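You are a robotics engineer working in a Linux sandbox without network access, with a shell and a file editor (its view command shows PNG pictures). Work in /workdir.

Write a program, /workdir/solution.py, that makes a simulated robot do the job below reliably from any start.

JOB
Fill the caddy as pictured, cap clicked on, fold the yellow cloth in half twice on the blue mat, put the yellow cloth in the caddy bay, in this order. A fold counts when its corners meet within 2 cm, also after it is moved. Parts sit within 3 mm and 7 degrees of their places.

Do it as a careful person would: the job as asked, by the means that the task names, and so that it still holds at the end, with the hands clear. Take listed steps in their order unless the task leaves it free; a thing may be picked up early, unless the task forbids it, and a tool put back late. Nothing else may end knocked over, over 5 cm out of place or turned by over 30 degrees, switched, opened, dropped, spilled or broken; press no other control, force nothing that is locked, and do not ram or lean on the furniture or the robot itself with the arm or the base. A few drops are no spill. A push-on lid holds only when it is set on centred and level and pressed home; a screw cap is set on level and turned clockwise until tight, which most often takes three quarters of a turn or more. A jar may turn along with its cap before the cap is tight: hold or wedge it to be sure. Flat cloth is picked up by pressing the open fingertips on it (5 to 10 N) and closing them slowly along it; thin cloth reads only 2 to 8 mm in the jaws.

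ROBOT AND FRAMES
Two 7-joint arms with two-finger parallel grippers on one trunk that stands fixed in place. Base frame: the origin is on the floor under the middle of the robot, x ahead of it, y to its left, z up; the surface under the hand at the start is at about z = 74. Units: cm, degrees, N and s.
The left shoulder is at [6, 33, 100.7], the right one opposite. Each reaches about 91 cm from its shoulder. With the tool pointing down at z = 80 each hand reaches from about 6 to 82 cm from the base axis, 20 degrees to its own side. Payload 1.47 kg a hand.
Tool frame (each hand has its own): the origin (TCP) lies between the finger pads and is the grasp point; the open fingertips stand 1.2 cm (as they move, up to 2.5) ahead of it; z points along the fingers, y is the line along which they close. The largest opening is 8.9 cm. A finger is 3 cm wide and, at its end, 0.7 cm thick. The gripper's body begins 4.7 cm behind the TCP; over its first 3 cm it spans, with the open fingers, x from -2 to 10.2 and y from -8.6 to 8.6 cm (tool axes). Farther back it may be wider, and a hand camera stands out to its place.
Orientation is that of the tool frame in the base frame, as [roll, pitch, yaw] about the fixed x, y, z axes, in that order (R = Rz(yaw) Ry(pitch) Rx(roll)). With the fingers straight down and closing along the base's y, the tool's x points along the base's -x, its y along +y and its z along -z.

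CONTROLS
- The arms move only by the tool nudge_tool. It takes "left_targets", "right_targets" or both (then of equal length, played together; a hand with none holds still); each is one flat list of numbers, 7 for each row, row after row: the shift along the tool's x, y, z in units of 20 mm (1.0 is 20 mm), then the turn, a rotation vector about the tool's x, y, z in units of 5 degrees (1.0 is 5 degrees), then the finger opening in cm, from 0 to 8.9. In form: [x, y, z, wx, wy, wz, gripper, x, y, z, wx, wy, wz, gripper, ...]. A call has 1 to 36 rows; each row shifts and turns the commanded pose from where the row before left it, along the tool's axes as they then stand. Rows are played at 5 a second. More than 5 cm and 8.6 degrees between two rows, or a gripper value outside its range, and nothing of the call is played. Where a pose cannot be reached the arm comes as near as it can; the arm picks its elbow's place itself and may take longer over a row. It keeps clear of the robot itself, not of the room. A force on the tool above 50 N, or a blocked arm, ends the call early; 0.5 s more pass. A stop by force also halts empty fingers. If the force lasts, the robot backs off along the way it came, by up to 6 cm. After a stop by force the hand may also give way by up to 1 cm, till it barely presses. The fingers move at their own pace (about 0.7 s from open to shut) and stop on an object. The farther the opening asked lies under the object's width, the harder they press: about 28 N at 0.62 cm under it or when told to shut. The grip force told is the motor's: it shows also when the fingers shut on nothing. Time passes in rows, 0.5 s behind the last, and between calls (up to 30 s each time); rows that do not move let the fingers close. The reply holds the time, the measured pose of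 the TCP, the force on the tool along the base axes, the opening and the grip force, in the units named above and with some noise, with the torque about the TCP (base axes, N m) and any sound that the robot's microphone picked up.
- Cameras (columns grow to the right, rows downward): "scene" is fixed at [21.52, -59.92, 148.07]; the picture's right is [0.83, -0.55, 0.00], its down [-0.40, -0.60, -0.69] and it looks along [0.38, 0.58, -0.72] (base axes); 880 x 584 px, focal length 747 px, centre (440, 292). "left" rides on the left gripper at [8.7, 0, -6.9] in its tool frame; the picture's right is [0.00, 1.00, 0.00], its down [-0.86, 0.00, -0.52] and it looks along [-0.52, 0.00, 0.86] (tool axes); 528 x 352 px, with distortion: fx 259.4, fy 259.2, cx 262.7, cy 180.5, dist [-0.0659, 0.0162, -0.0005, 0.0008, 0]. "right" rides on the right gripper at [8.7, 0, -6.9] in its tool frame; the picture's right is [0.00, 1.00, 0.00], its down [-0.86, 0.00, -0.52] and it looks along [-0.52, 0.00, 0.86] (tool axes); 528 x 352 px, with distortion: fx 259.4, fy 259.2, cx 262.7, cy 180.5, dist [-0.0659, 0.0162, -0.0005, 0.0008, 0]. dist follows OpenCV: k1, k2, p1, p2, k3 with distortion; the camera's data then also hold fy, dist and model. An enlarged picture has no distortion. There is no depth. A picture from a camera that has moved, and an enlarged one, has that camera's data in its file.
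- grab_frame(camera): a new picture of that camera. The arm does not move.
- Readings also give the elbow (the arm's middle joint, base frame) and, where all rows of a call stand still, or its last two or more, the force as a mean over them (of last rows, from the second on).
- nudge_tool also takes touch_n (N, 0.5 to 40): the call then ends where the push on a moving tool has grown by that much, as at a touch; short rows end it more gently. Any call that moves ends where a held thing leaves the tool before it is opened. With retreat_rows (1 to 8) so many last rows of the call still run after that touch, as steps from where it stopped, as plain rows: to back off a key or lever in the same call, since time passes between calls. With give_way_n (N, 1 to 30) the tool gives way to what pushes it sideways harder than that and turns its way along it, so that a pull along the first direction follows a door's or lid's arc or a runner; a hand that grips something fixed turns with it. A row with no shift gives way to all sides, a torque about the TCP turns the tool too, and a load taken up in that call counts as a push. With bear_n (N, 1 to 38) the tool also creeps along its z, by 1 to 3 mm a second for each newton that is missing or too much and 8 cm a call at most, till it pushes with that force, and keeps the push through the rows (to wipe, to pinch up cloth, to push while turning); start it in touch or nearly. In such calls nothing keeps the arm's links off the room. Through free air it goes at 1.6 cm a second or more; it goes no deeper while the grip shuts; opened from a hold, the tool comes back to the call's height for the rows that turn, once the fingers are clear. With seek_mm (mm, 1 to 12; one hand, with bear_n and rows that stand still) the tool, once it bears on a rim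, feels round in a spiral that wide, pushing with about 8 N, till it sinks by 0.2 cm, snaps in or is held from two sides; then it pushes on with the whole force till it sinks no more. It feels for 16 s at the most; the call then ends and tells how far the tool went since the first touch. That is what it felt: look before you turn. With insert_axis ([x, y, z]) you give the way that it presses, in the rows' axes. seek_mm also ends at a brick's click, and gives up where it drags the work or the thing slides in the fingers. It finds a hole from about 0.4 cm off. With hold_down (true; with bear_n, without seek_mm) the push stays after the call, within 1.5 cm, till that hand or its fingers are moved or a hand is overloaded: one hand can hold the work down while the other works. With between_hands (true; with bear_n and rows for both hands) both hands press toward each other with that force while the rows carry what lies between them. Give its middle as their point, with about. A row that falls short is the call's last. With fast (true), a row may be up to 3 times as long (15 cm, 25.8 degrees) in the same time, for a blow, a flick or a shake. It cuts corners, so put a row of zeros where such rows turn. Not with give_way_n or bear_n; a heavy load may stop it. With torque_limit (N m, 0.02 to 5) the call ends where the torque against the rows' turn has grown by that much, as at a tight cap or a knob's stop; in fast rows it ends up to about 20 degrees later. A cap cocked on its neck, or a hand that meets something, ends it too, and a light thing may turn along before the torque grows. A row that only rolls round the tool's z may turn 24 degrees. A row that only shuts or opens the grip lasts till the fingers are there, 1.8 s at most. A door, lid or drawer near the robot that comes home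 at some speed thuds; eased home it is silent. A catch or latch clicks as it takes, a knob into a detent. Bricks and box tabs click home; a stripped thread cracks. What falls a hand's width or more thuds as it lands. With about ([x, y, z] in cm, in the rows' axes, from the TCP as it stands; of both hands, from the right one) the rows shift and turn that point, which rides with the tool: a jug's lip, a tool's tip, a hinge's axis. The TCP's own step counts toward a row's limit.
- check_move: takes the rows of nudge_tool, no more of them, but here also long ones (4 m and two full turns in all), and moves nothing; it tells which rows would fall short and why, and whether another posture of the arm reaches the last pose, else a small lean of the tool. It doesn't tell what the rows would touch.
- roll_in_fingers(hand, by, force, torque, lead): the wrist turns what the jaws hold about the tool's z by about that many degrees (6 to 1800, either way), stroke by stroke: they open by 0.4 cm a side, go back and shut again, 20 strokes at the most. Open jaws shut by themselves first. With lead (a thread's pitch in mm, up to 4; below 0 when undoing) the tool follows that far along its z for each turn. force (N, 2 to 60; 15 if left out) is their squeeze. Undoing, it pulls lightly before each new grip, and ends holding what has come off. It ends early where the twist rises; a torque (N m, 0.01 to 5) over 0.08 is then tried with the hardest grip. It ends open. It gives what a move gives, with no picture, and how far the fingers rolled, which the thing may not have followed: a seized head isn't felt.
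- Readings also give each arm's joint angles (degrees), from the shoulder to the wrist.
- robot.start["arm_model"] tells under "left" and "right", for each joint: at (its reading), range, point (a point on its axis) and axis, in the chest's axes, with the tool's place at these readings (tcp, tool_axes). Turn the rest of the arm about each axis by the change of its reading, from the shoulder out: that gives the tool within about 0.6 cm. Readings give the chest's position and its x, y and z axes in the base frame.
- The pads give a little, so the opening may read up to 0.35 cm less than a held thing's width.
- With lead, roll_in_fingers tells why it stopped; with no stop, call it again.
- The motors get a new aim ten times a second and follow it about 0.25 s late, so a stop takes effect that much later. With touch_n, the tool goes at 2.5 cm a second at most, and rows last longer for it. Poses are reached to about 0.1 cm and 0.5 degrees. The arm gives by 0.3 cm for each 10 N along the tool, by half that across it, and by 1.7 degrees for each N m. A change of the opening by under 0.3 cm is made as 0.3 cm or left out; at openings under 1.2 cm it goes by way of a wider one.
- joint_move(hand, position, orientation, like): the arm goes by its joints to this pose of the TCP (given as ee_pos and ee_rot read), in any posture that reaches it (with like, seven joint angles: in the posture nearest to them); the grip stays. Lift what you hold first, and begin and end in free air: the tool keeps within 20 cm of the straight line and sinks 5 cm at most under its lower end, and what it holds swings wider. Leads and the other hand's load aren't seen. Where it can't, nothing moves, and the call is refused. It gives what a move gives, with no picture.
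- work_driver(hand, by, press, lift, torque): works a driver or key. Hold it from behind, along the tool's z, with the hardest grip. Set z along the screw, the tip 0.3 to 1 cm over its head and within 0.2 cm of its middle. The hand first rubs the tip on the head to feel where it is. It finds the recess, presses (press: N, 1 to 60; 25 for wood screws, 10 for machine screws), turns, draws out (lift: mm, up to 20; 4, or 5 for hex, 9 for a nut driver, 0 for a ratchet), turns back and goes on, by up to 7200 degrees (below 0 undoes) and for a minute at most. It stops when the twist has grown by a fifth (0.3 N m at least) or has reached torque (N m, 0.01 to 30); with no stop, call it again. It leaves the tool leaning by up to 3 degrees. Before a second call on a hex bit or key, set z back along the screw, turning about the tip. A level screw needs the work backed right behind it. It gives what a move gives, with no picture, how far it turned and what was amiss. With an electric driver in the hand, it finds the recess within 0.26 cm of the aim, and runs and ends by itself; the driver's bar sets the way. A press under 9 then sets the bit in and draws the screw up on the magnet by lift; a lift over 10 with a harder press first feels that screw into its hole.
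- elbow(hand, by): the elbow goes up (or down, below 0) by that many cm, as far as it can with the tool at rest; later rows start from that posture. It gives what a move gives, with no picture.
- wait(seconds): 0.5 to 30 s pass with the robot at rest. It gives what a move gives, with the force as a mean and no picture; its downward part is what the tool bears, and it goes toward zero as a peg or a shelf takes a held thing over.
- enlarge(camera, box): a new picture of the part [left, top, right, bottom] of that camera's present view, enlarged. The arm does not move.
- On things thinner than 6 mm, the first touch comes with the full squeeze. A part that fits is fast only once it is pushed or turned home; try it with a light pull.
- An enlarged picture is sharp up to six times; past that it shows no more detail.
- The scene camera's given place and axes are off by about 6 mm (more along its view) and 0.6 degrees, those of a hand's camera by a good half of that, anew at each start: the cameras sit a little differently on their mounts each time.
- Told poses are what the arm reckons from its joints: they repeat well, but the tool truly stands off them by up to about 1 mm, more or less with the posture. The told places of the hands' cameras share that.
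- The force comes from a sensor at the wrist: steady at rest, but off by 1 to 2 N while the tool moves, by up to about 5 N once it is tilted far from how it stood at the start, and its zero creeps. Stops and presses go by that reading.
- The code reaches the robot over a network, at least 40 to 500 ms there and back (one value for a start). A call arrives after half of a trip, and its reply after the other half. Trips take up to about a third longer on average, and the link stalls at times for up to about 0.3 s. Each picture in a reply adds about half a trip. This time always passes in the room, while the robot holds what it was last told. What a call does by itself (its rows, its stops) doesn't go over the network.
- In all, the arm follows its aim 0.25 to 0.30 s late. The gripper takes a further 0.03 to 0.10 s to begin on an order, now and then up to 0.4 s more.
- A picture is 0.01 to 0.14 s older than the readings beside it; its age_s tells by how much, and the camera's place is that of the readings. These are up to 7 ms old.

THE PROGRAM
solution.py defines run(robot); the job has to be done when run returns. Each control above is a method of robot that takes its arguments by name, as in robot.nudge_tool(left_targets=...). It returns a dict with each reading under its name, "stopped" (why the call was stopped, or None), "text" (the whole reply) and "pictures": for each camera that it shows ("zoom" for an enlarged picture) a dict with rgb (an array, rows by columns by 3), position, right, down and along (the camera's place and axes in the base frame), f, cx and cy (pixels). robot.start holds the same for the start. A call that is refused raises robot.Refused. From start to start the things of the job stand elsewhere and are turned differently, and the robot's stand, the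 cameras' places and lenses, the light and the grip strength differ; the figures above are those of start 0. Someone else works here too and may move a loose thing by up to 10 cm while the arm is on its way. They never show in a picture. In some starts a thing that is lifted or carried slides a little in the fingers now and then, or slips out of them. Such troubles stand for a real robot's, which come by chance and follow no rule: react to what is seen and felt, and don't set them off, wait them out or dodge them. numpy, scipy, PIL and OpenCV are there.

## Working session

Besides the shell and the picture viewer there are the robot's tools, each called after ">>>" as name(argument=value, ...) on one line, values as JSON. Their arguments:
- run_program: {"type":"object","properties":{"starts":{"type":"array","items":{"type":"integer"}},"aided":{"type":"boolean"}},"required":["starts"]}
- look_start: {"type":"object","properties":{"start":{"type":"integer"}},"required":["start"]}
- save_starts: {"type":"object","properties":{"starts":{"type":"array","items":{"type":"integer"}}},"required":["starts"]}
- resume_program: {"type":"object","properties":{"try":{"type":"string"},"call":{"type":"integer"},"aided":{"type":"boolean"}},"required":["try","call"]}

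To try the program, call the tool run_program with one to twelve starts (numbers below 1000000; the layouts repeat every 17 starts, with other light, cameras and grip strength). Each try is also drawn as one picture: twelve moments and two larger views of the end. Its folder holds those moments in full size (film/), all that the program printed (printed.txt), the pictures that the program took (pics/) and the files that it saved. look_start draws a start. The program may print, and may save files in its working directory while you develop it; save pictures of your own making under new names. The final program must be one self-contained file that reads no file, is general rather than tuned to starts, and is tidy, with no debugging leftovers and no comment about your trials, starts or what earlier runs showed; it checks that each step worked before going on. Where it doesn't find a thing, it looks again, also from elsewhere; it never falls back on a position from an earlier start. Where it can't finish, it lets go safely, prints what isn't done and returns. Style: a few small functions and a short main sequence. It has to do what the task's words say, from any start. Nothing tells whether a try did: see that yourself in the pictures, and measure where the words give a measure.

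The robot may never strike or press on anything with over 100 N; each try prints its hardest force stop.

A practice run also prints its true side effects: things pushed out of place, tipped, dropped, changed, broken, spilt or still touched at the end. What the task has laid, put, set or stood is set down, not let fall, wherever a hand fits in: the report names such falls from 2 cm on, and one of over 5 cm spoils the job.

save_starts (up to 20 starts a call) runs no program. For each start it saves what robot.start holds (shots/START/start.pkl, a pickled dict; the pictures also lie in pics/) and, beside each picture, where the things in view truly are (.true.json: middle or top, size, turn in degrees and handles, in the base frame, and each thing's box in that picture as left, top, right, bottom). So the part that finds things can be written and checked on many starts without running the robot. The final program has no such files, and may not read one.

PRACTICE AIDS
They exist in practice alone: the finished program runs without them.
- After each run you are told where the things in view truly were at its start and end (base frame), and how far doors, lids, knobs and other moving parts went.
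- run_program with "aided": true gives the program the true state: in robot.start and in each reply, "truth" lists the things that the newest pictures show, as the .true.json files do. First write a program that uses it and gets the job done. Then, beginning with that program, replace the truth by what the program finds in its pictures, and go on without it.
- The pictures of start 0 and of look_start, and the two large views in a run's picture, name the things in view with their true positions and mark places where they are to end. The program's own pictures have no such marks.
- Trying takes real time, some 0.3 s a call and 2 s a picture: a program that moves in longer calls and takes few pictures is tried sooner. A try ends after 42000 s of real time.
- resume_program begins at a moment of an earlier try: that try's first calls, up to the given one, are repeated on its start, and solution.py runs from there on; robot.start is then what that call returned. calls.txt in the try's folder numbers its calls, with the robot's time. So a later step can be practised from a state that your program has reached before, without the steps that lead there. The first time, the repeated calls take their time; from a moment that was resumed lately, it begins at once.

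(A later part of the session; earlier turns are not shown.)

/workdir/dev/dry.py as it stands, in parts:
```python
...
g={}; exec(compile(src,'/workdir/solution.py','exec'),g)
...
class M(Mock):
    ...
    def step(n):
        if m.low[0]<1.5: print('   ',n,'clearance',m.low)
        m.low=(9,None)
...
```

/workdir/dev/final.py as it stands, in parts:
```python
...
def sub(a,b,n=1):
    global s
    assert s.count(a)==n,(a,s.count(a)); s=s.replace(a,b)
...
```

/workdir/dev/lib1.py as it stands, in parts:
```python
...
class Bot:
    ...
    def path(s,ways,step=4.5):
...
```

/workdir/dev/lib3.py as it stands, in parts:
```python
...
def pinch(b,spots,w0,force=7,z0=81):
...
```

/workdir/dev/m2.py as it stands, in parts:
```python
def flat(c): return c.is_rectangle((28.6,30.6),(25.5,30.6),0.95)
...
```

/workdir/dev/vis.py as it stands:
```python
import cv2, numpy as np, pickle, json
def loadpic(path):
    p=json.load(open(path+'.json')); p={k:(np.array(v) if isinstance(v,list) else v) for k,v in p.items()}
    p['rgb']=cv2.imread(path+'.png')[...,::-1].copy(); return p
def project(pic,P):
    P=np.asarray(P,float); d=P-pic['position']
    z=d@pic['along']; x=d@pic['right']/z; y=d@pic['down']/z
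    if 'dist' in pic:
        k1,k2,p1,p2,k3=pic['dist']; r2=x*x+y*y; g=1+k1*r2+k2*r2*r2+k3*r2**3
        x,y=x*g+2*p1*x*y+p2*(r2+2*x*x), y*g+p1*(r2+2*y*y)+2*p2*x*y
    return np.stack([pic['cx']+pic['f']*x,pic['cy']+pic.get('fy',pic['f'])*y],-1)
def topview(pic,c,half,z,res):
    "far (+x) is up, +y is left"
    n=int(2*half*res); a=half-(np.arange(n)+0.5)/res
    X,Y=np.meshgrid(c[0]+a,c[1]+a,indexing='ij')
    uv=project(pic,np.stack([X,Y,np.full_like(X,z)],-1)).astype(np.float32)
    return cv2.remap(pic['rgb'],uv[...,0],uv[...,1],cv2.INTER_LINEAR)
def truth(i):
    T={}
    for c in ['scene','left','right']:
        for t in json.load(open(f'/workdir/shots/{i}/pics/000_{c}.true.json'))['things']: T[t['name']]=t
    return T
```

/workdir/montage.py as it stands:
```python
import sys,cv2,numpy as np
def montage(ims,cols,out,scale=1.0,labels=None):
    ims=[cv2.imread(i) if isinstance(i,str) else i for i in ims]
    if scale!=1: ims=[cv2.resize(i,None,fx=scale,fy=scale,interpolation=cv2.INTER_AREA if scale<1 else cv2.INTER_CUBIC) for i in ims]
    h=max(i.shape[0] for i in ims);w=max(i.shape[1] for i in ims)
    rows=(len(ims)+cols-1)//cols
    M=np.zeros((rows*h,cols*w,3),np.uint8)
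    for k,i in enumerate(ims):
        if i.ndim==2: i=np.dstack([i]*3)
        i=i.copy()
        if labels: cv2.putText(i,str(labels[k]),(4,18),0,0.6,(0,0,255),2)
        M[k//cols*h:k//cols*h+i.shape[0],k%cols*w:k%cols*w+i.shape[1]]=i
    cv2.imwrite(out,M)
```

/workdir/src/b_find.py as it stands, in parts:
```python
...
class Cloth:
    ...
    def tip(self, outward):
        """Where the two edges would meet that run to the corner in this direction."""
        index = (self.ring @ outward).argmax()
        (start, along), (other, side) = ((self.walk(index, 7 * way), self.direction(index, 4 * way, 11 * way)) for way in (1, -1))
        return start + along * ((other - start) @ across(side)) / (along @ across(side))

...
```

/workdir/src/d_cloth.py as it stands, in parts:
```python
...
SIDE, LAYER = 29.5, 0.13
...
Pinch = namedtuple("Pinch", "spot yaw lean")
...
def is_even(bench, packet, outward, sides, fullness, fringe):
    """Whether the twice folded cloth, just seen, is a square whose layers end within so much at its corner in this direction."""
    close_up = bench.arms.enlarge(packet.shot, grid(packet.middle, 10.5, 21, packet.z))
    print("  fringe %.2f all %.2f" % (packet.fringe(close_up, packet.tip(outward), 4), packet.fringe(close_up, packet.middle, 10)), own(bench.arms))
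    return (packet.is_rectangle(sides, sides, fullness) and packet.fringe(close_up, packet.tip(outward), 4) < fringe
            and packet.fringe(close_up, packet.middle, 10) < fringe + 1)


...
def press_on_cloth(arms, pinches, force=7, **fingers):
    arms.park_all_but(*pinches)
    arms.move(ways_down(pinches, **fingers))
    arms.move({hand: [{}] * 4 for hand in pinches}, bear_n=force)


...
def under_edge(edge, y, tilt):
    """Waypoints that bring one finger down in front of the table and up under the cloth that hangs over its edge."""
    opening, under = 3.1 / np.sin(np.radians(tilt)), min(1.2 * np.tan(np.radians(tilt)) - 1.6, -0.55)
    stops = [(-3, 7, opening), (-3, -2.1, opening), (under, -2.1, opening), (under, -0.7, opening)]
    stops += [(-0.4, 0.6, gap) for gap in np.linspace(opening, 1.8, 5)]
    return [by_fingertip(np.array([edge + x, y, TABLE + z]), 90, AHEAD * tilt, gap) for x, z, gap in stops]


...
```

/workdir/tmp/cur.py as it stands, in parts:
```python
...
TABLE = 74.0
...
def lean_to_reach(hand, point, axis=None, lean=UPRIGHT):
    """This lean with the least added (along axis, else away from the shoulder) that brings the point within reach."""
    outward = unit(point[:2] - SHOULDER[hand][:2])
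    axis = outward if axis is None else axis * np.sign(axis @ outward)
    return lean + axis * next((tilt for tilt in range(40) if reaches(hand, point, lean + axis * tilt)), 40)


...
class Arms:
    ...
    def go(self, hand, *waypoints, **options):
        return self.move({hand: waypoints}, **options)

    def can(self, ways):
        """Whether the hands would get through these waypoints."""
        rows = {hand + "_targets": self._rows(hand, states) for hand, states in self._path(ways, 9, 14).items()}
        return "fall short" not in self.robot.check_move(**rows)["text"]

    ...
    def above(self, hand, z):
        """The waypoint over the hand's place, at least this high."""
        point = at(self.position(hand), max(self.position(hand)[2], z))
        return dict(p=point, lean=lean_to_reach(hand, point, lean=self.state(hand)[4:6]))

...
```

```bash
cd /workdir && sed -n 1040,1560p solution.py
```

```text
        bench.follow(cloth.shot, 0.35)
        whole = length(cloth.middle - bench.cloth) < max(0.46 * distance - max(cloth.depth, cloth.width) / 2, 3)
        bench.cloth = cloth.middle if cloth.area > 20 else bench.mat + elsewhere
        if cloth.area > 80 and whole:
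            return cloth
    raise Stuck("the cloth was not found")


def is_even(bench, packet, outward, sides, fullness, fringe):
    """Whether the twice folded cloth, just seen, is a square whose layers end within so much at its corner in this direction."""
    close_up = bench.arms.enlarge(packet.shot, grid(packet.middle, 10.5, 21, packet.z))
    return (packet.is_rectangle(sides, sides, fullness) and packet.fringe(close_up, packet.tip(outward), 4) < fringe
            and packet.fringe(close_up, packet.middle, 10) < fringe + 1)


def work_place(bench):
    """The near right corner of the square in which the cloth is spread: in reach, and clear of the caddy."""
    near = max(bench.mat[0] - 19, 32)
    x, y, z = bench.obstacles().T
    beside = (x < near + 30) & (z > TABLE + 1) & (y < bench.mat[1]) & (x < bench.mat[0] + 18)
    room = np.where(x > near + 21, 2.5, np.where(z > TABLE + 5, 6.5, 3))
    return np.array([near, np.max(y + room, where=beside, initial=max(bench.mat[1] - 17.5, near - 54, -8))])


def pinch_at(hand, spot, yaw):
    """A pinch that is in reach; it leans only along its ridge, so that both fingertips bear alike."""
    outward = angle(spot - SHOULDER[hand][:2])
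    return Pinch(spot, outward + wrap(yaw - outward), lean_to_reach(hand, at(spot, MAT_TOP + 5), heading(yaw)))


def is_free(bench, hand, pinch, margin=2.3):
    """Whether the pinch lies so far on the table, suits the arm and has nothing beside the hand or between its fingers."""
    axes, points = tool_axes(pinch.yaw, pinch.lean), bench.obstacles()
    room = min(clearance(points, at(pinch.spot, MAT_TOP) - 2.4 * axes[:, 2], axes, opening) for opening in (0, 2, 4))
    return (pinch.spot[0] > bench.edge + margin and abs(pinch.yaw - angle(pinch.spot - SHOULDER[hand][:2])) < 160
            and length(pinch.lean) < 36 and room > 0.1)


def ways_down(pinches, opening=4, height=LAYER):
    """The waypoints that set the open fingertips on the cloth; leaning ones bear with a corner."""
    ways = {}
    for hand, (spot, yaw, lean) in pinches.items():
        axes = tool_axes(yaw, lean)
        middle = spot + unit(lean) * min(length(lean) / 8, 1)
        point = at(middle, MAT_TOP + height + 0.1 + 1.5 * abs(axes[2, 0])) - axes[:, 2] * fingertip(opening - 1)
        ways[hand] = [dict(p=point + 9 * UP, yaw=yaw, lean=lean, grip=opening), dict(p=point + 0.9 * UP), dict(p=point)]
    return ways


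def press_on_cloth(arms, pinches, force=7, **fingers):
    arms.park_all_but(*pinches)
    arms.move(ways_down(pinches, **fingers))
    arms.move({hand: [{}] * 4 for hand in pinches}, bear_n=force)


def has_cloth(arms, hand):
    return arms.grip[hand] == 0 and arms.width(hand) > 0.8 * LAYER


def check_hold(arms, hands):
    if not all(has_cloth(arms, hand) for hand in hands):
        raise Upset("the cloth is not in the fingers")


def pinch_up(arms, pinches, height):
    """Pinches a ridge of cloth with each hand and lifts it."""
    press_on_cloth(arms, pinches)
    arms.move({hand: [dict(grip=0)] for hand in pinches})
    arms.move({hand: [dict(z=arms.position(hand)[2] + 1.5), {}] for hand in pinches}, step=1)
    check_hold(arms, pinches)
    arms.move({hand: [arms.above(hand, arms.position(hand)[2] + height)] for hand in pinches}, step=2.5)


def stroke_flat(bench, tip, outward, layers):
    """Pins the cloth behind a curled corner with one fingertip and strokes the other outward over that corner."""
    arms, hand = bench.arms, "left" if tip[1] > work_place(bench)[1] + 20 else "right"
    pinch = min((pinch_at(hand, tip - 0.8 * outward, angle(outward) + turn) for turn in (90, -90)), key=lambda one: abs(one.yaw - 25))
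    if is_free(bench, hand, pinch, -2):
        press_on_cloth(arms, {hand: Pinch(tip - 5.5 * outward, pinch.yaw, pinch.lean + 1.8 * outward)}, 5, opening=1.3, height=layers * LAYER)
        start = arms.state(hand)[:2]
        arms.go(hand, *[dict(xy=start + outward * way / 2, grip=1.3 + way) for way in np.arange(0.5, 6.1, 0.5)], {}, bear_n=5)
        arms.rise(hand)


def curl_at(arms, cloth, layers, outward):
    """How much is missing of the cloth, just seen, or of its upper layer at the corner in this direction."""
    tip = cloth.tip(outward)
    upper = cloth.fringe(arms.enlarge(cloth.shot, grid(tip, 7, 14, cloth.z)), tip, 4) if layers > 1 else 0
    return max(length(cloth.ring - tip).min(), upper)


def smooth_corners(bench, cloth, layers, bearings):
    """Strokes flat those corners at these bearings that have curled up; tells the outline after that and the curl left."""
    for strokes_left in (2, 1, 0):
        curl, turn = max((curl_at(bench.arms, cloth, layers, heading(turn)), turn) for turn in cloth.turn + np.array(bearings))
        if curl < 0.8 or not strokes_left:
            return cloth, curl
        stroke_flat(bench, cloth.tip(heading(turn)), heading(turn), layers)
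        cloth = see_cloth(bench)


def release(bench, hands, shift):
    arms = bench.arms
    bench.touched = np.mean([arms.position(hand)[:2] for hand in hands], 0)
    arms.move({hand: [dict(grip=2), dict(p=arms.position(hand) + at(shift, 1), grip=4), arms.above(hand, TABLE + 10)]
               for hand in hands}, step=3)


def carry_between(arms, middle, span, stops, yaws=(90, 90), **options):
    """Takes both hands, span apart, through stops: how far ahead of the middle, how high and how turned."""
    ways = {}
    for hand, side, yaw in zip(HANDS, (0.5, -0.5), yaws):
        ways[hand] = []
        for x, z, turn in stops:
            point = placed([x, side * span, TABLE + z], np.r_[middle, turn])
            lean = lean_to_reach(hand, point, None if turn else AHEAD)
            ways[hand].append(dict(p=point - at(lean, 0) * 0.045, yaw=yaw + turn, lean=lean))
    arms.move(ways, **options)
    check_hold(arms, HANDS)


def lay_out(bench, hand):
    """Lifts the cloth that hangs from this hand clear of everything and draws it out on the mat."""
    arms, corner = bench.arms, work_place(bench)
    first, last = ((23, 44), (9, 4)) if hand == "left" else ((4, 16), (22, 6))
    points = at(corner + first, TABLE + 37), at(corner + last, TABLE + 4)
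    arms.go(hand, arms.above(hand, TABLE + 40), *[dict(p=point, yaw=25, lean=lean_to_reach(hand, point)) for point in points], step=3.5)
    release(bench, [hand], (0, 0))
    bench.cloth = corner + np.add(first, last) / 2 - (0, 3)


def let_cloth_go(bench):
    """After a mishap: opens and clears the hands; one that holds the cloth aloft lays it out first."""
    arms = bench.arms
    keeper = next((hand for hand in HANDS if has_cloth(arms, hand) and arms.position(hand)[2] > TABLE + 8), None)
    for hand in HANDS:
        if hand != keeper:
            arms.go(hand, dict(z=arms.position(hand)[2] + 0.5), dict(grip=max(arms.grip[hand], 4)), {})
    arms.park_all_but(keeper)
    if keeper:
        lay_out(bench, keeper)


# ---------------------------------------------------------------- spreading the cloth

def drag_corner(bench, pinch):
    """Slides a corner of the heap over the mat, which draws an edge out of the heap."""
    press_on_cloth(bench.arms, {"left": pinch})
    bench.arms.go("left", dict(xy=work_place(bench) + (4, 3.5), yaw=25, lean=UPRIGHT), step=2.5, bear_n=6)
    bench.arms.rise("left")
    bench.cloth = work_place(bench) + (11, SIDE / 2)


def draw_out(bench, cloth, chance):
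    """Picks the cloth up by a corner far from where it was last held, or else by its middle, and lays it out."""
    grips = [(length(cloth.ring[index] - bench.touched) / 10 - abs(cloth.angles[index] - 90) / 40, *cloth.grip_at(index, way))
             for index in cloth.corners if cloth.angles[index] < 160 for way in (1, -1)]
    grips += [(-9, cloth.middle, along) for along in (AHEAD, LEFT)]
    plans = []
    for (score, spot, along), hand, way in product(grips, HANDS, (1, -1)):
        pinch = pinch_at(hand, spot, angle(along * way))
        awkward = length(pinch.lean) / 25 + abs(pinch.yaw - 25) / 300 + max(abs(spot[1] - SHOULDER[hand][1]) - 40, 0) / 10
        awkward += hand == "right"
        plans.append((score - awkward + chance(), hand, pinch))
    for _, hand, pinch in sorted(plans, key=lambda plan: -plan[0]):
        if is_free(bench, hand, pinch):
            pinch_up(bench.arms, {hand: pinch}, 3)
            return lay_out(bench, hand)
    raise Stuck("the cloth lies out of reach")


def corner_pinch(hand, cloth, corner, way):
    """A pinch along the edge that leaves this corner (if out of reach, along its other edge) and the yaw to carry it in."""
    spot, along = cloth.grip_at(corner, way)
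    pinch = pinch_at(hand, spot, angle(-along if hand == "left" else along))
    spot, along = cloth.grip_at(corner, -way)
    other = pinch_at(hand, spot, pinch.yaw - 90 + (angle(along) - pinch.yaw) % 180 - 90)
    return (other, 0) if length(pinch.lean) > max(length(other.lean), 12) else (pinch, 90)


def doubt_about_edge(cloth, first, second, facing):
    """How unlikely it is that these two corners, anticlockwise, have one whole edge of the cloth between them."""
    chord = cloth.ring[second] - cloth.ring[first]
    span, path = length(chord), (second - first) % len(cloth.ring) * cloth.STEP
    if not 16 < span < 32 or path > len(cloth.ring) * cloth.STEP / 2 + 3 or cloth.angles[[first, second]].max() > 160:
        return np.inf
    odd = np.maximum(abs(cloth.angles[[first, second]] - 95) - 10, 0).sum() / 60
    return odd + max((29 - span) / 23, 3.5 * (span - 30.3), 0) + (path - span) / 7 + 1.5 * across(unit(chord)) @ heading(facing)


def keep_apart(pinches):
    """Whether the nearer hand stays clear of the arm that reaches past it."""
    chord, far = pinches["left"].spot - pinches["right"].spot, max(HANDS, key=lambda hand: pinches[hand].spot[0])
    beside = chord @ across(unit(pinches[far].spot - SHOULDER[far][:2]))
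    return length(chord) > 18 and beside > 10 or length(chord) > 23.5 and beside > 2


def plan_spread(bench, cloth, facing, chance):
    """Pinches at both ends of an edge, best of one that faces this way, and the yaws to carry them in; or None."""
    plans = []
    for first, second in product(cloth.corners, repeat=2):
        doubt = doubt_about_edge(cloth, first, second, facing)
        if doubt < 4:
            right, left = sorted(((first, 1), (second, -1)), key=lambda end: cloth.ring[end[0]] @ (0.6, 1))
            pinches, yaws = zip(corner_pinch("left", cloth, *left), corner_pinch("right", cloth, *right))
            plans.append((doubt + sum(length(pinch.lean) for pinch in pinches) / 25 + chance(), pinches, yaws))
    for _, pinches, yaws in sorted(plans, key=lambda plan: plan[0]):
        chord, by_hand = pinches[0].spot - pinches[1].spot, dict(zip(HANDS, pinches))
        askew = max(abs(wrap(pinch.yaw + 90 - yaw - angle(chord))) for pinch, yaw in zip(pinches, yaws))
        roomy = keep_apart(by_hand) and askew < 75 and all(is_free(bench, *one) for one in by_hand.items())
        if roomy and bench.arms.can(ways_down(by_hand)):
            return by_hand, yaws


def spread(bench, pinches, yaws, reach):
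    """Lifts the cloth by one edge, pulls that taut and lays it out so far away from the robot."""
    arms, middle = bench.arms, work_place(bench) + (0, SIDE / 2)
    pinch_up(arms, pinches, 5)
    bench.cloth = middle + (11, 0)
    carry_between(arms, middle, min(length(pinches["left"].spot - pinches["right"].spot), 25), [(3, 31, 0)], yaws, step=3.5)
    carry_between(arms, middle, SIDE, [(3, 31, 0)], yaws, step=0.4, touch_n=1.5)
    span = arms.position("left")[1] - arms.position("right")[1] - 0.8
    carry_between(arms, middle, min(span, SIDE - 2), [(-3, 28.5, 0), (20, 13, 0), (reach, 3.8, 0)], yaws, step=2.5)
    release(bench, HANDS, AHEAD)


def is_spread(cloth):
    """Whether the cloth lies open; its far edge may be turned over."""
    return cloth.is_rectangle((28.6, 30.6), (24.3, 30.6), 0.935)


def corners_short(cloth):
    """By how much the near corners fall short of the box around the cloth."""
    return max(length(seen_from(np.r_[cloth.middle, cloth.turn], cloth.ring[cloth.corner(cloth.turn + way * 135)])
                      - np.array([-cloth.depth, way * cloth.width]) / 2) for way in (1, -1))


def corner_to_drag(bench, cloth):
    """Where to press on the near right corner of a loose heap that lies well to the left, or None."""
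    spot, along = cloth.grip_at(cloth.corner(-135), 1)
    pinch = pinch_at("left", spot - 0.6 * along, angle(along))
    if cloth.area < 240 and cloth.fullness < 0.8 and spot[1] > work_place(bench)[1] + 13 and is_free(bench, "left", pinch):
        return pinch


def best_facing(cloth):
    """Which way the edge faces that is best lifted next: the near one, unless the cloth is turned over along two sides or one."""
    if cloth.area > 480 and max(cloth.width, cloth.depth) < 28.6:
        return -90
    return 90 if cloth.width < cloth.depth - 2 else 180


def open_further(bench, cloth, last, stale, chance):
    """Makes the move that should open the cloth most, given the last one; tells which it was."""
    corner = corner_to_drag(bench, cloth)
    if corner and last is not draw_out:
        drag_corner(bench, corner)
        return drag_corner
    packed = cloth.area < 480 and cloth.fullness > 0.9
    hung_short = last is draw_out and length(cloth.ring - bench.touched).max() < 26
    facing = -60 if last in (drag_corner, draw_out) else best_facing(cloth)
    bench.arms.park_all_but("right")
    plan = None if stale or packed or hung_short else plan_spread(bench, cloth, facing, chance)
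    if plan:
        spread(bench, *plan, 24.5 if cloth.area > 600 else 26.5)
        return spread
    draw_out(bench, cloth, chance)
    return draw_out


def flatten(bench, dice):
    """Spreads the cloth on the mat, going by what each look shows, and tells its outline when it lies flat."""
    last, in_vain, short, skew = None, 0, 1.7, 0.1
    for turn in range(40):
        cloth = see_cloth(bench)
        if cloth.is_rectangle((28, 31), (23, 31), 0.9):
            cloth, _ = smooth_corners(bench, cloth, 1, (135, -135))
        if is_spread(cloth):
            if corners_short(cloth) > short:
                short += 0.15
            elif cloth.skew() > skew:
                skew += 0.6
            else:
                return cloth
        in_vain = in_vain * (last in (spread, None)) + (1.5 if cloth.area < 480 else 1) if cloth.area < 690 else 0
        try:
            last = open_further(bench, cloth, last, in_vain > 4.4, lambda: dice.normal() * min(0.1 * turn + 0.05, 0.5))
        except Upset:
            let_cloth_go(bench)
            last = None
    raise Stuck("the cloth could not be spread")


# ---------------------------------------------------------------- folding the cloth and laying it in the bay

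def fold_once(bench, cloth, slack):
    """Pinches up the middles of both side edges, so that the halves hang together, and lays them down to the left."""
    arms, pinches = bench.arms, {}
    for hand, way in zip(HANDS, (-1, 1)):
        corner = cloth.corner(cloth.turn - way * 135)
        forward = unit(cloth.walk(corner, way * SIDE / 2) - cloth.walk(corner, way * 1))
        spot = cloth.ring[corner] + forward * (SIDE / 2 - 0.42) + way * across(forward) * 1.5
        pinches[hand] = pinch_at(hand, spot, angle(across(forward)))
    arms.park("right")
    pinch_up(arms, pinches, 12.5)
    span = length(arms.position("left") - arms.position("right")) + 0.6
    middle = np.array([bench.edge + 1.8 + SIDE / 2, max(work_place(bench)[1], 0) + SIDE / 2 + 1])
    bench.cloth = middle - (0, SIDE / 4)
    carry_between(arms, middle, span, [(3, 19, turn) for turn in range(0, -91, -15)], step=2.5)
    carry_between(arms, middle, span, [(17.5, 17.5, -90), (17.5, 17, -90)], step=2)
    carry_between(arms, middle, span, [(16.5, 16.2, -90), (13, 15, -90)], step=1.5)
    carry_between(arms, middle, span, [(9, 12.5, -90), (4, 8, -90), (0, 3.4, -90)], step=2)
    release(bench, HANDS, 0.8 * LEFT)
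    strip = see_cloth(bench)
    if strip.is_rectangle((14, 15.3), (29.2, 30.8), 0.93):
        strip, curl = smooth_corners(bench, strip, 2, (-45, -135))
        if curl < 1.25 + slack:
            return strip
    raise Upset("the first fold is not even")


def slide(bench, middle, turn, goal, spin, layers):
    """Presses on the folded cloth, which lies so turned, slides its middle to the goal and spins it there."""
    arms, back = bench.arms, unit(SHOULDER["left"][:2] - middle)
    spot = middle + back * next((cm for cm in range(3) if reaches("left", at(middle + back * cm, MAT_TOP + 5), UPRIGHT)), 3)
    press_on_cloth(arms, {"left": pinch_at("left", spot, turn + 90)}, 4, opening=6.5, height=layers * LAYER)
    offset = arms.state("left")[:2] - middle
    stops = [dict(xy=placed(offset, np.r_[goal, part]), yaw=90 + turn + part) for part in (0, spin / 2, spin)]
    arms.go("left", *stops, {}, step=1, bear_n=4)
    arms.rise("left")
    bench.cloth = goal


def bring_to_edge(bench, cloth, layers, depth, y):
    """Slides the folded cloth till it lies square at this y with its near end just over the table's edge; tells its pose."""
    aim = bench.edge - OVERHANG + SIDE / layers
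    for _ in range(6):
        middle = cloth.middle + heading(cloth.turn) * (cloth.depth - depth) / 2
        if abs(middle[0] - aim) < 0.35 and abs(cloth.turn) < 3:
            return np.r_[middle, cloth.turn]
        slide(bench, middle, cloth.turn, np.array([aim + 0.25 * np.sign(aim - middle[0]), y]), -cloth.turn, layers)
        cloth = see_cloth(bench, MAT_TOP + layers * 0.1, 28 + 28 / layers)
        if not cloth.is_rectangle((13.8, 16.4), (depth - 2.2, depth + 0.8), 0.87):
            break
    raise Upset("the cloth does not lie square at the table's edge")


def by_fingertip(point, yaw, lean, opening=0):
    """The waypoint that brings the lower fingertip to this point."""
    axes = tool_axes(yaw, lean)
    upward = axes[:, 1] * np.sign(axes[2, 1])
    return dict(p=point + upward * opening / 2 - axes[:, 2] * fingertip(opening), yaw=yaw, lean=lean, grip=opening)


def hang_at(hand, point, yaw, inward, tilt=0):
    """The waypoint for the shut fingertips at this point; they lean at least so far inward, and more to be in reach."""
    axis = inward if inward @ unit(point[:2] - SHOULDER[hand][:2]) > 0.5 else None
    rough = by_fingertip(point, yaw, lean_to_reach(hand, point + 2.4 * UP, axis, inward * tilt))
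    return by_fingertip(point, yaw, lean_to_reach(hand, rough["p"] + (1, 0, 0), axis, inward * tilt))


def under_edge(edge, y, tilt):
    """Waypoints that bring one finger down in front of the table and up under the cloth that hangs over its edge."""
    opening, under = 3.1 / np.sin(np.radians(tilt)), min(1.2 * np.tan(np.radians(tilt)) - 1.6, -0.55)
    stops = [(-3, 7, opening), (-3, -2.1, opening), (under, -2.1, opening), (under, -0.7, opening)]
    stops += [(-0.4, 0.6, gap) for gap in np.linspace(opening, 1.8, 5)]
    return [by_fingertip(np.array([edge + x, y, TABLE + z]), 90, AHEAD * tilt, gap) for x, z, gap in stops]


def flattest_tilt(bench, hand, y):
    """How far the hand can lean at the table's edge before its arm meets the robot's body."""
    return next((tilt for tilt in (45, 40, 37, 35, 33, 31, 28, 25) if bench.arms.can({hand: under_edge(bench.edge - 1.2, y, tilt)})), 22)


def grip_at_edge(bench, hand, y, layers):
    """Grips the cloth where it hangs over the table's edge; False if the fingers don't get its layers."""
    arms = bench.arms
    arms.park_all_but(hand)
    arms.rise(hand)
    arms.go(hand, by_fingertip(np.array([bench.edge + 3, y, CARRY - 2]), 90, AHEAD * 10, 6))
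    way = under_edge(bench.edge, y, flattest_tilt(bench, hand, y))
    arms.go(hand, *way[:2], step=3)
    arms.go(hand, *way[2:], {}, step=0.8)
    arms.go(hand, dict(grip=0))
    if 1.4 * LAYER < arms.width(hand) < (layers + 1.8) * LAYER:
        arms.go(hand, dict(p=arms.position(hand) + (2, 0, 3)), step=1.5)
        return True
    arms.go(hand, *way[::-1], step=1.5)
    return False


def take_over_edge(bench, cloth, layers, hand, aside):
    """Takes all layers of the folded cloth by its near end, so far right of its middle; tells the pose it lay in."""
    depth, y = cloth.depth, cloth.middle[1]
    if hand == "left":
        y = min(y, max(on_caddy(CADDY_POINTS, bench.caddy)[:, 1].max() + SIDE / 4 + 0.8, CLEAR_OF_BODY))
    for _ in range(3):
        pose = bring_to_edge(bench, cloth, layers, depth, y)
        if grip_at_edge(bench, hand, placed([-SIDE / layers, -aside], pose)[1], layers):
            return pose
        cloth = see_cloth(bench, MAT_TOP + layers * 0.1, 28 + 28 / layers)
    raise Upset("the cloth could not be taken at the table's edge")


def slip_out(arms, hand, outward):
    """Opens the hand and draws its outer finger out from under the cloth's edge."""
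    point = arms.position(hand)
    arms.go(hand, *[dict(p=point + at(outward * 0.5, 0.25) * gap, grip=gap) for gap in (1.3, 1.8, 2.3)], {}, step=0.6)
    arms.go(hand, arms.above(hand, TABLE + 12), step=2.5)


def pat_down(bench, spot):
    """Presses on the twice folded cloth at this spot near its corners, where the upper layers may stand up."""
    arms, press = bench.arms, best_of(presses_on(bench.obstacles(), spot + UP * 4 * LAYER))
    bench.touched = spot[:2]
    if press.score > 0:
        arms.park_all_but("right")
        arms.go("right", dict(over(press, TABLE + 16), grip=0), dict(z=press.point[2] + 2))
        arms.go("right", dict(p=press.point), {}, dict(z=press.point[2] + 2), step=1)


def fold_again(bench, strip, slack):
    """Takes the strip by its near end and lays that on its far end."""
    arms, hand, aside = bench.arms, "left" if bench.edge > 37 else "right", 1.7
    pose = take_over_edge(bench, strip, 2, hand, aside)
    end = pose[0] - bench.edge + BITE - 0.65
    stops = [(4.5 - end, 4, 20, 0), (0, 5, 0, 1), (7, 5, -5, 2), (end - 2, 3.3, -10, 2), (end, 2.1, -20, 2)]
    way = [hang_at(hand, placed([x, -aside, TABLE + z], pose), 90 + turns * pose[2], AHEAD, tilt) for x, z, tilt, turns in stops]
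    bench.cloth = placed([SIDE / 4, 0], pose)
    arms.go(hand, *way, step=1.5)
    check_hold(arms, [hand])
    slip_out(arms, hand, AHEAD)
    pat_down(bench, placed([SIDE / 2 - 2.5, 2.5 - SIDE / 4, MAT_TOP], pose))
    packet = see_cloth(bench, MAT_TOP + 0.4, 34)
    overshoot = -seen_from(pose, packet.ring)[:, 0].min()
    if overshoot > 0.3 + slack or not is_even(bench, packet, AHEAD - LEFT, (14, 15.6 + slack), 0.92 - slack / 20, 1.4 + slack):
        raise Upset("the second fold is not even")
    return packet


def turn_open_side(bench, packet):
    """Turns the twice folded cloth on the mat so that its open side faces the robot."""
    slide(bench, packet.middle, packet.turn, np.array([bench.edge + 11, packet.middle[1] + 1.5]), -90 - packet.turn, 4)
    return see_cloth(bench, MAT_TOP + 0.4, 34)


def way_into_bay(bench, aside):
    """Waypoints that take the hanging packet over the bay, down in it and taut back across; and the way inward."""
    bay, hanging = on_caddy([0, BAY, FLOOR], bench.caddy), SIDE / 2 - OVERHANG + BITE
    outward = angle(bay - SHOULDER["right"])
    yaw = outward + 55 + min(wrap(bench.caddy[2] + np.array([0, 90, 180]) - outward + 35), key=abs)
    inward, end = heading(yaw - 90), SIDE / 4 - hanging + 1.35
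    stops = [(6.1, hanging + 14, 0), (6.1, hanging + 3, 0), (7, hanging + 1.2, 0), (8.3, hanging + 1, 0), (8.3, hanging + 0.4, 0),
             (3, hanging - 1, 8), (end + 2, 0.62 * hanging, 18), (end, 4.5, 26), (end, 1.6, 30)]
    line = bay - at(heading(yaw), 0) * (aside - 0.7)
    return [hang_at("right", line + at(inward * x, z), yaw, inward, tilt) for x, z, tilt in stops], inward


def lay_in_bay(bench, packet, slack):
    """Takes the twice folded cloth by its open near side, close to its corners, and draws it down into the bay."""
    arms, aside = bench.arms, 3
    bench.follow(arms.look_at("right", bench.caddy[:2], 38))
    y = take_over_edge(bench, packet, 4, "right", aside)[1] - aside
    arms.go("right", *[hang_at("right", np.array([bench.edge + x, y, TABLE + z]), 90, AHEAD, tilt)
                       for x, z, tilt in ((4, 7, 25), (6, 12, 10), (7, 28, 0))], step=2)
    arms.go("right", way_into_bay(bench, aside)[0][0], step=3)
    check_hold(arms, ["right"])
    bench.follow(arms.look("right"))
    way, inward = way_into_bay(bench, aside)
    bench.cloth = on_caddy([0, BAY, FLOOR], bench.caddy)[:2]
    arms.go("right", *way[:2], {}, {}, step=3)
    arms.go("right", *way[2:], step=1.5)
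    slip_out(arms, "right", -inward)
    corner = -inward - across(inward)
    pat_down(bench, at(bench.cloth + corner * (SIDE / 4 - 2.7), FLOOR))
    packet = see_cloth(bench, FLOOR + 0.4, 34)
    off = seen_from(bench.caddy, packet.middle) - (0, BAY)
    if abs(off).max() > 2.5 + slack or not is_even(bench, packet, corner, (13.3 - slack, 16.2 + slack), 0.88 - slack / 20, 1.2 + slack):
        raise Upset("the cloth does not lie folded in the bay")


def fold_and_stow(bench):
    """Folds the cloth twice and lays it in the bay; where a step turns out amiss, spreads it and begins again."""
    dice = np.random.default_rng(0)
    for attempt in range(6):
        try:
            slack = 0.1 * attempt
            packet = fold_again(bench, fold_once(bench, flatten(bench, dice), slack), slack)
            return lay_in_bay(bench, turn_open_side(bench, packet), slack)
        except Upset:
            let_cloth_go(bench)
    raise Stuck("the cloth does not lie folded in the bay")


# ---------------------------------------------------------------- the job

def clear_hands(arms):
    """Lowers whatever a hand still holds till it bears, lets go and parks both hands."""
    for hand in HANDS:
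        if arms.width(hand) > arms.grip[hand] + 1.4 * LAYER:
            arms.go(hand, dict(z=TABLE + 3), step=1.5, touch_n=3)
            arms.go(hand, dict(grip=min(arms.width(hand) + 2, OPEN)), {})
    arms.park_all_but()


def run(robot):
    arms = Arms(robot)
    undone = ["filling the caddy", "folding the cloth twice and laying it in the bay"]
    try:
        bench = Bench(arms)
        for step in (fill_caddy, fold_and_stow):
            step(bench)
            undone.pop(0)
    except Exception as trouble:
        print(f"Not done: {'; '.join(undone)} ({trouble})")
    try:
        clear_hands(arms)
    except (Upset, robot.Refused) as trouble:
        print(f"The hands may not be clear ({trouble})")
```

```bash
cd /workdir && cat dev/ed.py && cat dev/final.py && for n in 1118 1166 1411 1517; do sed -n ${n}p solution.py; done; grep -n "press_on_cloth(arms, {hand: Pinch" src/d_cloth.py; cat dev/dry.py
```

```text
A,B,C,D,M='/workdir/src/a_core.py','/workdir/src/b_find.py','/workdir/src/c_fill.py','/workdir/src/d_cloth.py','/workdir/src/z_main.py'
def sub(f,a,b):
    s=open(f).read(); assert s.count(a)==1,(f,a,s.count(a)); open(f,'w').write(s.replace(a,b))
import re,glob,py_compile
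s=''.join(open(f).read() for f in sorted(glob.glob('/workdir/src/[a-z]_*.py')))
def sub(a,b,n=1):
    global s
    assert s.count(a)==n,(a,s.count(a)); s=s.replace(a,b)
s=''.join(l for l in s.splitlines(True) if not re.match(r'\s*(print\("|ROUNDS\[|if ROUNDS)',l))
sub('PARAM.get("attempts", 6)','6')
sub('except Upset as upset:','except Upset:',3)
sub('''    seen = bench.follow(arms.look("right"))
    way, inward''','''    bench.follow(arms.look("right"))
    way, inward''')
assert not re.search(r'PARAM|ROUNDS|NPIC|truth|\bown\(arms|W\(|time\.strf',s)
open('/workdir/solution.py','w').write(s); py_compile.compile('/workdir/solution.py',doraise=True)
print(len(s.splitlines()),'lines; prints:',re.findall(r'print\(.*',s),'longest',max(map(len,s.splitlines())))
        press_on_cloth(arms, {hand: Pinch(tip - 5.5 * outward, pinch.yaw, pinch.lean + 1.8 * outward)}, 5, opening=1.3, height=layers * LAYER)
    arms.go(hand, arms.above(hand, TABLE + 40), *[dict(p=point, yaw=25, lean=lean_to_reach(hand, point)) for point in points], step=3.5)
    return next((tilt for tilt in (45, 40, 37, 35, 33, 31, 28, 25) if bench.arms.can({hand: under_edge(bench.edge - 1.2, y, tilt)})), 22)
    if abs(off).max() > 2.5 + slack or not is_even(bench, packet, corner, (13.3 - slack, 16.2 + slack), 0.88 - slack / 20, 1.2 + slack):
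100:        press_on_cloth(arms, {hand: Pinch(tip - 5.5 * outward, pinch.yaw, pinch.lean + 1.8 * outward)}, 5, opening=1.3, height=layers * LAYER)
import sys,os; sys.path.insert(0,'/workdir/dev'); from mock import *
os.chdir('/workdir/tmp'); src=open('/workdir/solution.py').read().replace("with open('log.txt','a') as f: builtins.print(*a,file=f,**k)","pass")
g={}; exec(compile(src,'/workdir/solution.py','exec'),g)
import json; length=g['length']
def T(k):
    o={}
    for f in glob.glob(f'/workdir/shots/{k}/pics/*.true.json'):
        for t in json.load(open(f))['things']: o[t['name']]=t
    return o
def rect(c,d,w):
    o=g['Cloth'].__new__(g['Cloth']); P=np.array([(-d,-w),(d,-w),(d,w),(-d,w),(-d,-w)])/2+c
    o.ring=np.concatenate([np.linspace(a,b,int(np.linalg.norm(b-a)*10),endpoint=False) for a,b in zip(P,P[1:])]); o.area=d*w; o.shot=None; o._measure(); return o
class M(Mock):
    low=(9,None)
    def nudge_tool(s,**k):
        rows={h:np.reshape(k[h+'_targets'],(-1,7)) for h in g['HANDS'] if k.get(h+'_targets')}
        for i in range(len(next(iter(rows.values())))):
            r=Mock.nudge_tool(s,**{h+'_targets':list(v[i]) for h,v in rows.items()}); s.t-=0.9
            for h in rows:
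                c=g['clearance'](s.obs,np.array(s.r[h+'_ee_pos']),R.from_euler('xyz',s.r[h+'_ee_rot'],degrees=True).as_matrix(),rows[h][i,6])
                if c<s.low[0]: s.low=(round(c,1),h,np.round(s.r[h+'_ee_pos']))
        s.t+=0.9; return r
for k in range(17):
    t=T(k); m=M('034',0,0.3); arms=g['Arms'](m); b=g['Bench'].__new__(g['Bench']); b.arms=arms
    b.mat=np.array(t['blue mat']['top'][:2]); c=t['white caddy']; b.caddy=np.r_[c['centre'][:2],c['yaw'],0,0]; b.touched=b.mat; b.seated=[*g['SOCKETED'],g['CAP']]; b.loose={}; b.edge=b.mat[0]-20.5; b.follow=lambda s:True
    m.obs=b.obstacles()
    for h in g['HANDS']: arms.unwind(h)
    w=g['work_place'](b); print('layout',k,w.round(1),'caddy yaw',c['yaw']); size=[29.8,14.7]; last=[None]
    def see(bench,z=0,distance=46):
        hand="left" if bench.cloth[1] > w[1] + 21 else "right"; arms.park_all_but(hand); arms.look_at(hand,bench.cloth,distance)
        c=bench.cloth.copy()
        if last[0] is not None and abs(c[0]-b.edge-size[0]/2+1.9)<1: c[0]=b.edge+size[0]/2-1.9
        last[0]=c; return rect(c,*size)
    g['see_cloth']=see; g['is_even']=lambda *a:True
    def step(n):
        if m.low[0]<1.5: print('   ',n,'clearance',m.low)
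        m.low=(9,None)
    flat=rect(w+(15,14.75),26.4,29.6); assert g['is_flat'](flat)
    for facing,cl in ((180,flat),(-90,rect(w+(14,14.75),26.4,26.4)),(-90,rect(np.r_[w[0]+14,max(w[1]+14.75,w[0]-33.3)],26.4,26.4)),(90,rect(w+(14,14.75),28,22))):
        p=g['plan_spread'](b,cl,facing,lambda:0)
        if p: g['spread'](b,*p,26.5)
        else: print('   no plan',facing)
        if p and facing==-90: print('    right-edge plan',[q.spot.round() for q in p[0].values()],[length(q.lean).round() for q in p[0].values()])
        step('spread')
    s=g['fold_once'](b,flat); step('fold1')
    fa=g['slip_out']
    def so(*a): size[0]=14.8; fa(*a)
    g['slip_out']=so
    p=g['fold_again'](b,s,0); g['slip_out']=fa; step('fold2'); p=g['turn_open_side'](b,p); step('turn'); g['lay_in_bay'](b,p,0); step('bay')
    print('   t',round(m.t))
    g['draw_out'](b,rect(b.cloth,14.8,14.8),lambda:0); step('fetch')
    for h in g['HANDS']: arms.park(h)
    g['draw_out'](b,s,lambda:0); step('draw'); g['let_cloth_go'](b)
    for last in (None,g['draw_out'],g['spread'],g['drag_corner']):
        if k==16: print('   next',g['open_further'](b,rect(w+(14,14.75),22,26.4),last,False,lambda:0).__name__)
```

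```bash
cd /workdir && python3 - <<'E'
import sys; sys.path.insert(0,'dev')
from ed import *
sub(D,'''        press_on_cloth(arms, {hand: Pinch(tip - 5.5 * outward, pinch.yaw, pinch.lean + 1.8 * outward)}, 5, opening=1.3, height=layers * LAYER)
''','''        pin = Pinch(tip - 5.5 * outward, pinch.yaw, pinch.lean + 1.8 * outward)
        press_on_cloth(arms, {hand: pin}, 5, opening=1.3, height=layers * LAYER)
''')
sub(D,'''    arms.go(hand, arms.above(hand, TABLE + 40), *[dict(p=point, yaw=25, lean=lean_to_reach(hand, point)) for point in points], step=3.5)
''','''    way = [dict(p=point, yaw=25, lean=lean_to_reach(hand, point)) for point in points]
    arms.go(hand, arms.above(hand, TABLE + 40), *way, step=3.5)
''')
sub(D,'''    return next((tilt for tilt in (45, 40, 37, 35, 33, 31, 28, 25) if bench.arms.can({hand: under_edge(bench.edge - 1.2, y, tilt)})), 22)
''','''    tilts = (45, 40, 37, 35, 33, 31, 28, 25)
    return next((tilt for tilt in tilts if bench.arms.can({hand: under_edge(bench.edge - 1.2, y, tilt)})), 22)
''')
sub(D,'''    if abs(off).max() > 2.5 + slack or not is_even(bench, packet, corner, (13.3 - slack, 16.2 + slack), 0.88 - slack / 20, 1.2 + slack):
''','''    even = is_even(bench, packet, corner, (13.3 - slack, 16.2 + slack), 0.88 - slack / 20, 1.2 + slack)
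    if abs(off).max() > 2.5 + slack or not even:
''')
s=open('dev/dry.py').read()
s=s.replace("b.follow=lambda s:True","b.follow=lambda *s:True").replace("g['is_flat'](flat)","g['is_spread'](flat)").replace("g['fold_once'](b,flat)","g['fold_once'](b,flat,0)").replace("g['is_even']=lambda *a:True","g['is_even']=lambda *a:True; g['smooth_corners']=lambda b,c,*a:(c,0)")
s=s.replace("    s=g['fold_once']","    for a in (135,-135): g['stroke_flat'](b,flat.tip(g['heading'](a)),g['heading'](a),1); step('stroke%d'%a)\n    s=g['fold_once']")
open('dev/dry.py','w').write(s)
E
python3 dev/final.py && python3 dev/lint.py && time python3 dev/dry.py 2>&1 | tail -90
```

```text
1562 lines; prints: ['print(f"Not done: {\'; \'.join(undone)} ({trouble})")', 'print(f"The hands may not be clear ({trouble})")'] longest 134
undefined set()
unused [None, '_', 'run', '__init__']
[]
   t 288
    fetch clearance (np.float64(0.2), 'right', array([ 74., -33.,  77.]))
layout 5 [41.2  1. ] caddy yaw -93.0
    right-edge plan [array([67.,  5.]), array([43.,  5.])] [np.float64(0.0), np.float64(0.0)]
    right-edge plan [array([67.,  5.]), array([43.,  5.])] [np.float64(0.0), np.float64(0.0)]
    bay clearance (np.float64(0.7), 'right', array([ 54., -15.,  79.]))
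   t 286
    fetch clearance (np.float64(1.3), 'left', array([55., -8., 78.]))
layout 6 [41.2 -2.8] caddy yaw -169.0
    right-edge plan [array([67.,  1.]), array([43.,  1.])] [np.float64(2.0), np.float64(0.0)]
    right-edge plan [array([67.,  1.]), array([43.,  1.])] [np.float64(2.0), np.float64(0.0)]
    bay clearance (np.float64(0.7), 'right', array([ 60., -20.,  79.]))
   t 288
    fetch clearance (np.float64(-0.0), 'right', array([ 73., -11.,  77.]))
layout 7 [36.2 -4. ] caddy yaw 90.0
    right-edge plan [array([62., -0.]), array([38., -0.])] [np.float64(0.0), np.float64(0.0)]
    right-edge plan [array([62., -0.]), array([38., -0.])] [np.float64(0.0), np.float64(0.0)]
    bay clearance (np.float64(0.7), 'right', array([ 59., -17.,  79.]))
   t 279
    fetch clearance (np.float64(0.8), 'right', array([ 67., -29.,  77.]))
layout 8 [51.2 -0.7] caddy yaw -172.0
    right-edge plan [array([77.,  3.]), array([53.,  3.])] [np.float64(24.0), np.float64(0.0)]
    right-edge plan [array([77.,  7.]), array([53.,  7.])] [np.float64(20.0), np.float64(0.0)]
    bay clearance (np.float64(0.7), 'right', array([ 67., -17.,  79.]))
   t 291
    fetch clearance (np.float64(0.6), 'right', array([69., -8., 77.]))
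layout 9 [32.   7.3] caddy yaw 176.0
    right-edge plan [array([58., 11.]), array([34., 11.])] [np.float64(0.0), np.float64(0.0)]
    right-edge plan [array([58., 11.]), array([34., 11.])] [np.float64(0.0), np.float64(0.0)]
    bay clearance (np.float64(0.7), 'right', array([47., -8., 79.]))
   t 278
    fetch clearance (np.float64(0.6), 'left', array([60., -1., 77.]))
layout 10 [36.2  1. ] caddy yaw -90.0
    spread clearance (np.float64(1.3), 'right', array([63.,  2., 78.]))
    right-edge plan [array([62.,  5.]), array([38.,  5.])] [np.float64(0.0), np.float64(0.0)]
    spread clearance (np.float64(1.3), 'right', array([63.,  2., 78.]))
    right-edge plan [array([62.,  5.]), array([38.,  5.])] [np.float64(0.0), np.float64(0.0)]
    spread clearance (np.float64(1.3), 'right', array([63.,  2., 78.]))
    spread clearance (np.float64(1.3), 'right', array([63.,  2., 78.]))
    bay clearance (np.float64(0.7), 'right', array([ 49., -16.,  79.]))
   t 278
    fetch clearance (np.float64(1.1), 'left', array([50., -8., 78.]))
layout 11 [51.2 -2.8] caddy yaw -90.0
    right-edge plan [array([77.,  1.]), array([53.,  1.])] [np.float64(27.0), np.float64(0.0)]
    right-edge plan [array([77.,  7.]), array([53.,  7.])] [np.float64(20.0), np.float64(0.0)]
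    bay clearance (np.float64(0.7), 'right', array([ 64., -31.,  79.]))
   t 292
    fetch clearance (np.float64(1.1), 'right', array([ 65., -23.,  78.]))
layout 12 [41.2  4. ] caddy yaw -14.0
    spread clearance (np.float64(0.5), 'right', array([67.,  5., 78.]))
    right-edge plan [array([67.,  8.]), array([43.,  8.])] [np.float64(0.0), np.float64(0.0)]
    spread clearance (np.float64(0.5), 'right', array([67.,  5., 78.]))
    right-edge plan [array([67.,  8.]), array([43.,  8.])] [np.float64(0.0), np.float64(0.0)]
    spread clearance (np.float64(0.5), 'right', array([67.,  5., 78.]))
    spread clearance (np.float64(0.5), 'right', array([67.,  5., 78.]))
    fold1 clearance (np.float64(1.2), 'right', array([57.,  5., 77.]))
    bay clearance (np.float64(0.7), 'right', array([ 55., -19.,  79.]))
   t 289
layout 13 [41.2 -0.6] caddy yaw -175.0
    right-edge plan [array([67.,  3.]), array([43.,  3.])] [np.float64(0.0), np.float64(0.0)]
    right-edge plan [array([67.,  3.]), array([43.,  3.])] [np.float64(0.0), np.float64(0.0)]
    bay clearance (np.float64(0.7), 'right', array([ 58., -16.,  79.]))
   t 287
    fetch clearance (np.float64(0.4), 'left', array([59., -8., 77.]))
layout 14 [51.2 -2.8] caddy yaw -90.0
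    right-edge plan [array([77.,  1.]), array([53.,  1.])] [np.float64(27.0), np.float64(0.0)]
    right-edge plan [array([77.,  7.]), array([53.,  7.])] [np.float64(20.0), np.float64(0.0)]
    bay clearance (np.float64(0.7), 'right', array([ 64., -21.,  79.]))
   t 291
    fetch clearance (np.float64(1.1), 'right', array([ 65., -13.,  77.]))
layout 15 [41.2  2.5] caddy yaw 13.0
    right-edge plan [array([67.,  6.]), array([43.,  6.])] [np.float64(0.0), np.float64(0.0)]
    right-edge plan [array([67.,  6.]), array([43.,  6.])] [np.float64(0.0), np.float64(0.0)]
    bay clearance (np.float64(0.7), 'right', array([ 60., -22.,  79.]))
   t 288
layout 16 [41.2 11.8] caddy yaw -1.0
    spread clearance (np.float64(0.5), 'right', array([66., 13., 78.]))
    right-edge plan [array([67., 16.]), array([43., 16.])] [np.float64(0.0), np.float64(0.0)]
    spread clearance (np.float64(0.5), 'right', array([66., 13., 78.]))
    right-edge plan [array([67., 16.]), array([43., 16.])] [np.float64(0.0), np.float64(0.0)]
    spread clearance (np.float64(0.5), 'right', array([66., 13., 78.]))
    spread clearance (np.float64(0.5), 'right', array([66., 13., 78.]))
    fold1 clearance (np.float64(0.9), 'right', array([57., 14., 77.]))
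    bay clearance (np.float64(0.7), 'right', array([ 60., -12.,  79.]))
   t 283
    fetch clearance (np.float64(1.0), 'right', array([ 72., -16.,  77.]))
   next spread
   next spread
   next spread
   next spread
real	5m56.664s
user	5m56.118s
sys	0m0.356s
```

```bash
cd /workdir && cp solution.py tmp/final_2.py && rm -rf tmp/src_final2 && cp -r src tmp/src_final2 && cat dev/t_fr3.py; cat dev/zz.py; ls runs/056_start101/pics | tail -12; cat runs/056_start101/pics/$(ls runs/056_start101/pics | grep zoom | grep json | tail -1)
```

```text
import sys,glob,pickle,os,re; sys.path.insert(0,'/workdir'); sys.path.insert(0,'/workdir/dev')
from vis import *
import importlib.util
spec=importlib.util.spec_from_file_location('S','/workdir/tmp/cur.py'); S=importlib.util.module_from_spec(spec); spec.loader.exec_module(S)
for d in sorted(sum([glob.glob(f'/workdir/runs/{r}*') for r in sys.argv[1:]],[])):
    fs=[f for f in sorted(glob.glob(d+'/pics/*.png'),key=lambda f:int(f.split('/')[-1].split('_')[0])) if f.endswith(('left.png','right.png'))]
    for z in sorted(glob.glob(d+'/pics/*_zoom.png')):
        n=int(z.split('/')[-1].split('_')[0]); f=[f for f in fs if int(f.split('/')[-1].split('_')[0])<n][-1]; p=loadpic(f[:-4]); r=p['along']-0.2*p['down']; c=p['position']+r*(74-p['position'][2])/r[2]
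        C=S.Cloth(S.Shot(p,np.zeros(6)),c[:2],74.6); Z=S.Shot(loadpic(z[:-4]),np.zeros(6))
        print(d[-8:],n,'y %.0f all %.2f'%(C.middle[1],C.fringe(Z,C.middle,10)),' '.join('%d:%.2f/%.1f'%(b,C.fringe(Z,C.tip(S.heading(b)),4),S.length(C.ring-C.tip(S.heading(b))).min()) for b in (45,-45,-135,135)),'w %.1f d %.1f f %.2f'%(C.width,C.depth,C.fullness))
import sys,glob; sys.path.insert(0,'/workdir'); sys.path.insert(0,'/workdir/dev')
import cv2
from montage import montage
fs=[f for d in sys.argv[1:] for f in sorted(glob.glob(f'/workdir/runs/{d}*/pics/*zoom.png'))]
ims=[]
for f in fs:
    im=cv2.imread(f); k=300/max(im.shape[:2]); im=cv2.resize(im,None,fx=k,fy=k,interpolation=cv2.INTER_AREA)
    ims.append(cv2.copyMakeBorder(im,0,300-im.shape[0],0,300-im.shape[1],cv2.BORDER_CONSTANT))
montage(ims,5,'/workdir/tmp/z.png',1,[f.split('/')[-3]+'.'+f.split('/')[-1][:3] for f in fs])
238_right.json
238_right.png
240_right.json
240_right.png
249_right.json
249_right.png
258_right.json
258_right.png
268_right.json
268_right.png
269_zoom.json
269_zoom.png
{"position": [69.66, -9.68, 107.99], "right": [0.0001, -1.0, 0.003], "down": [-0.9597, 0.0008, 0.2812], "along": [-0.2812, -0.0028, -0.9597], "f": 513.8, "cx": 268.7, "cy": 309.0, "age_s": 0.023}
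```

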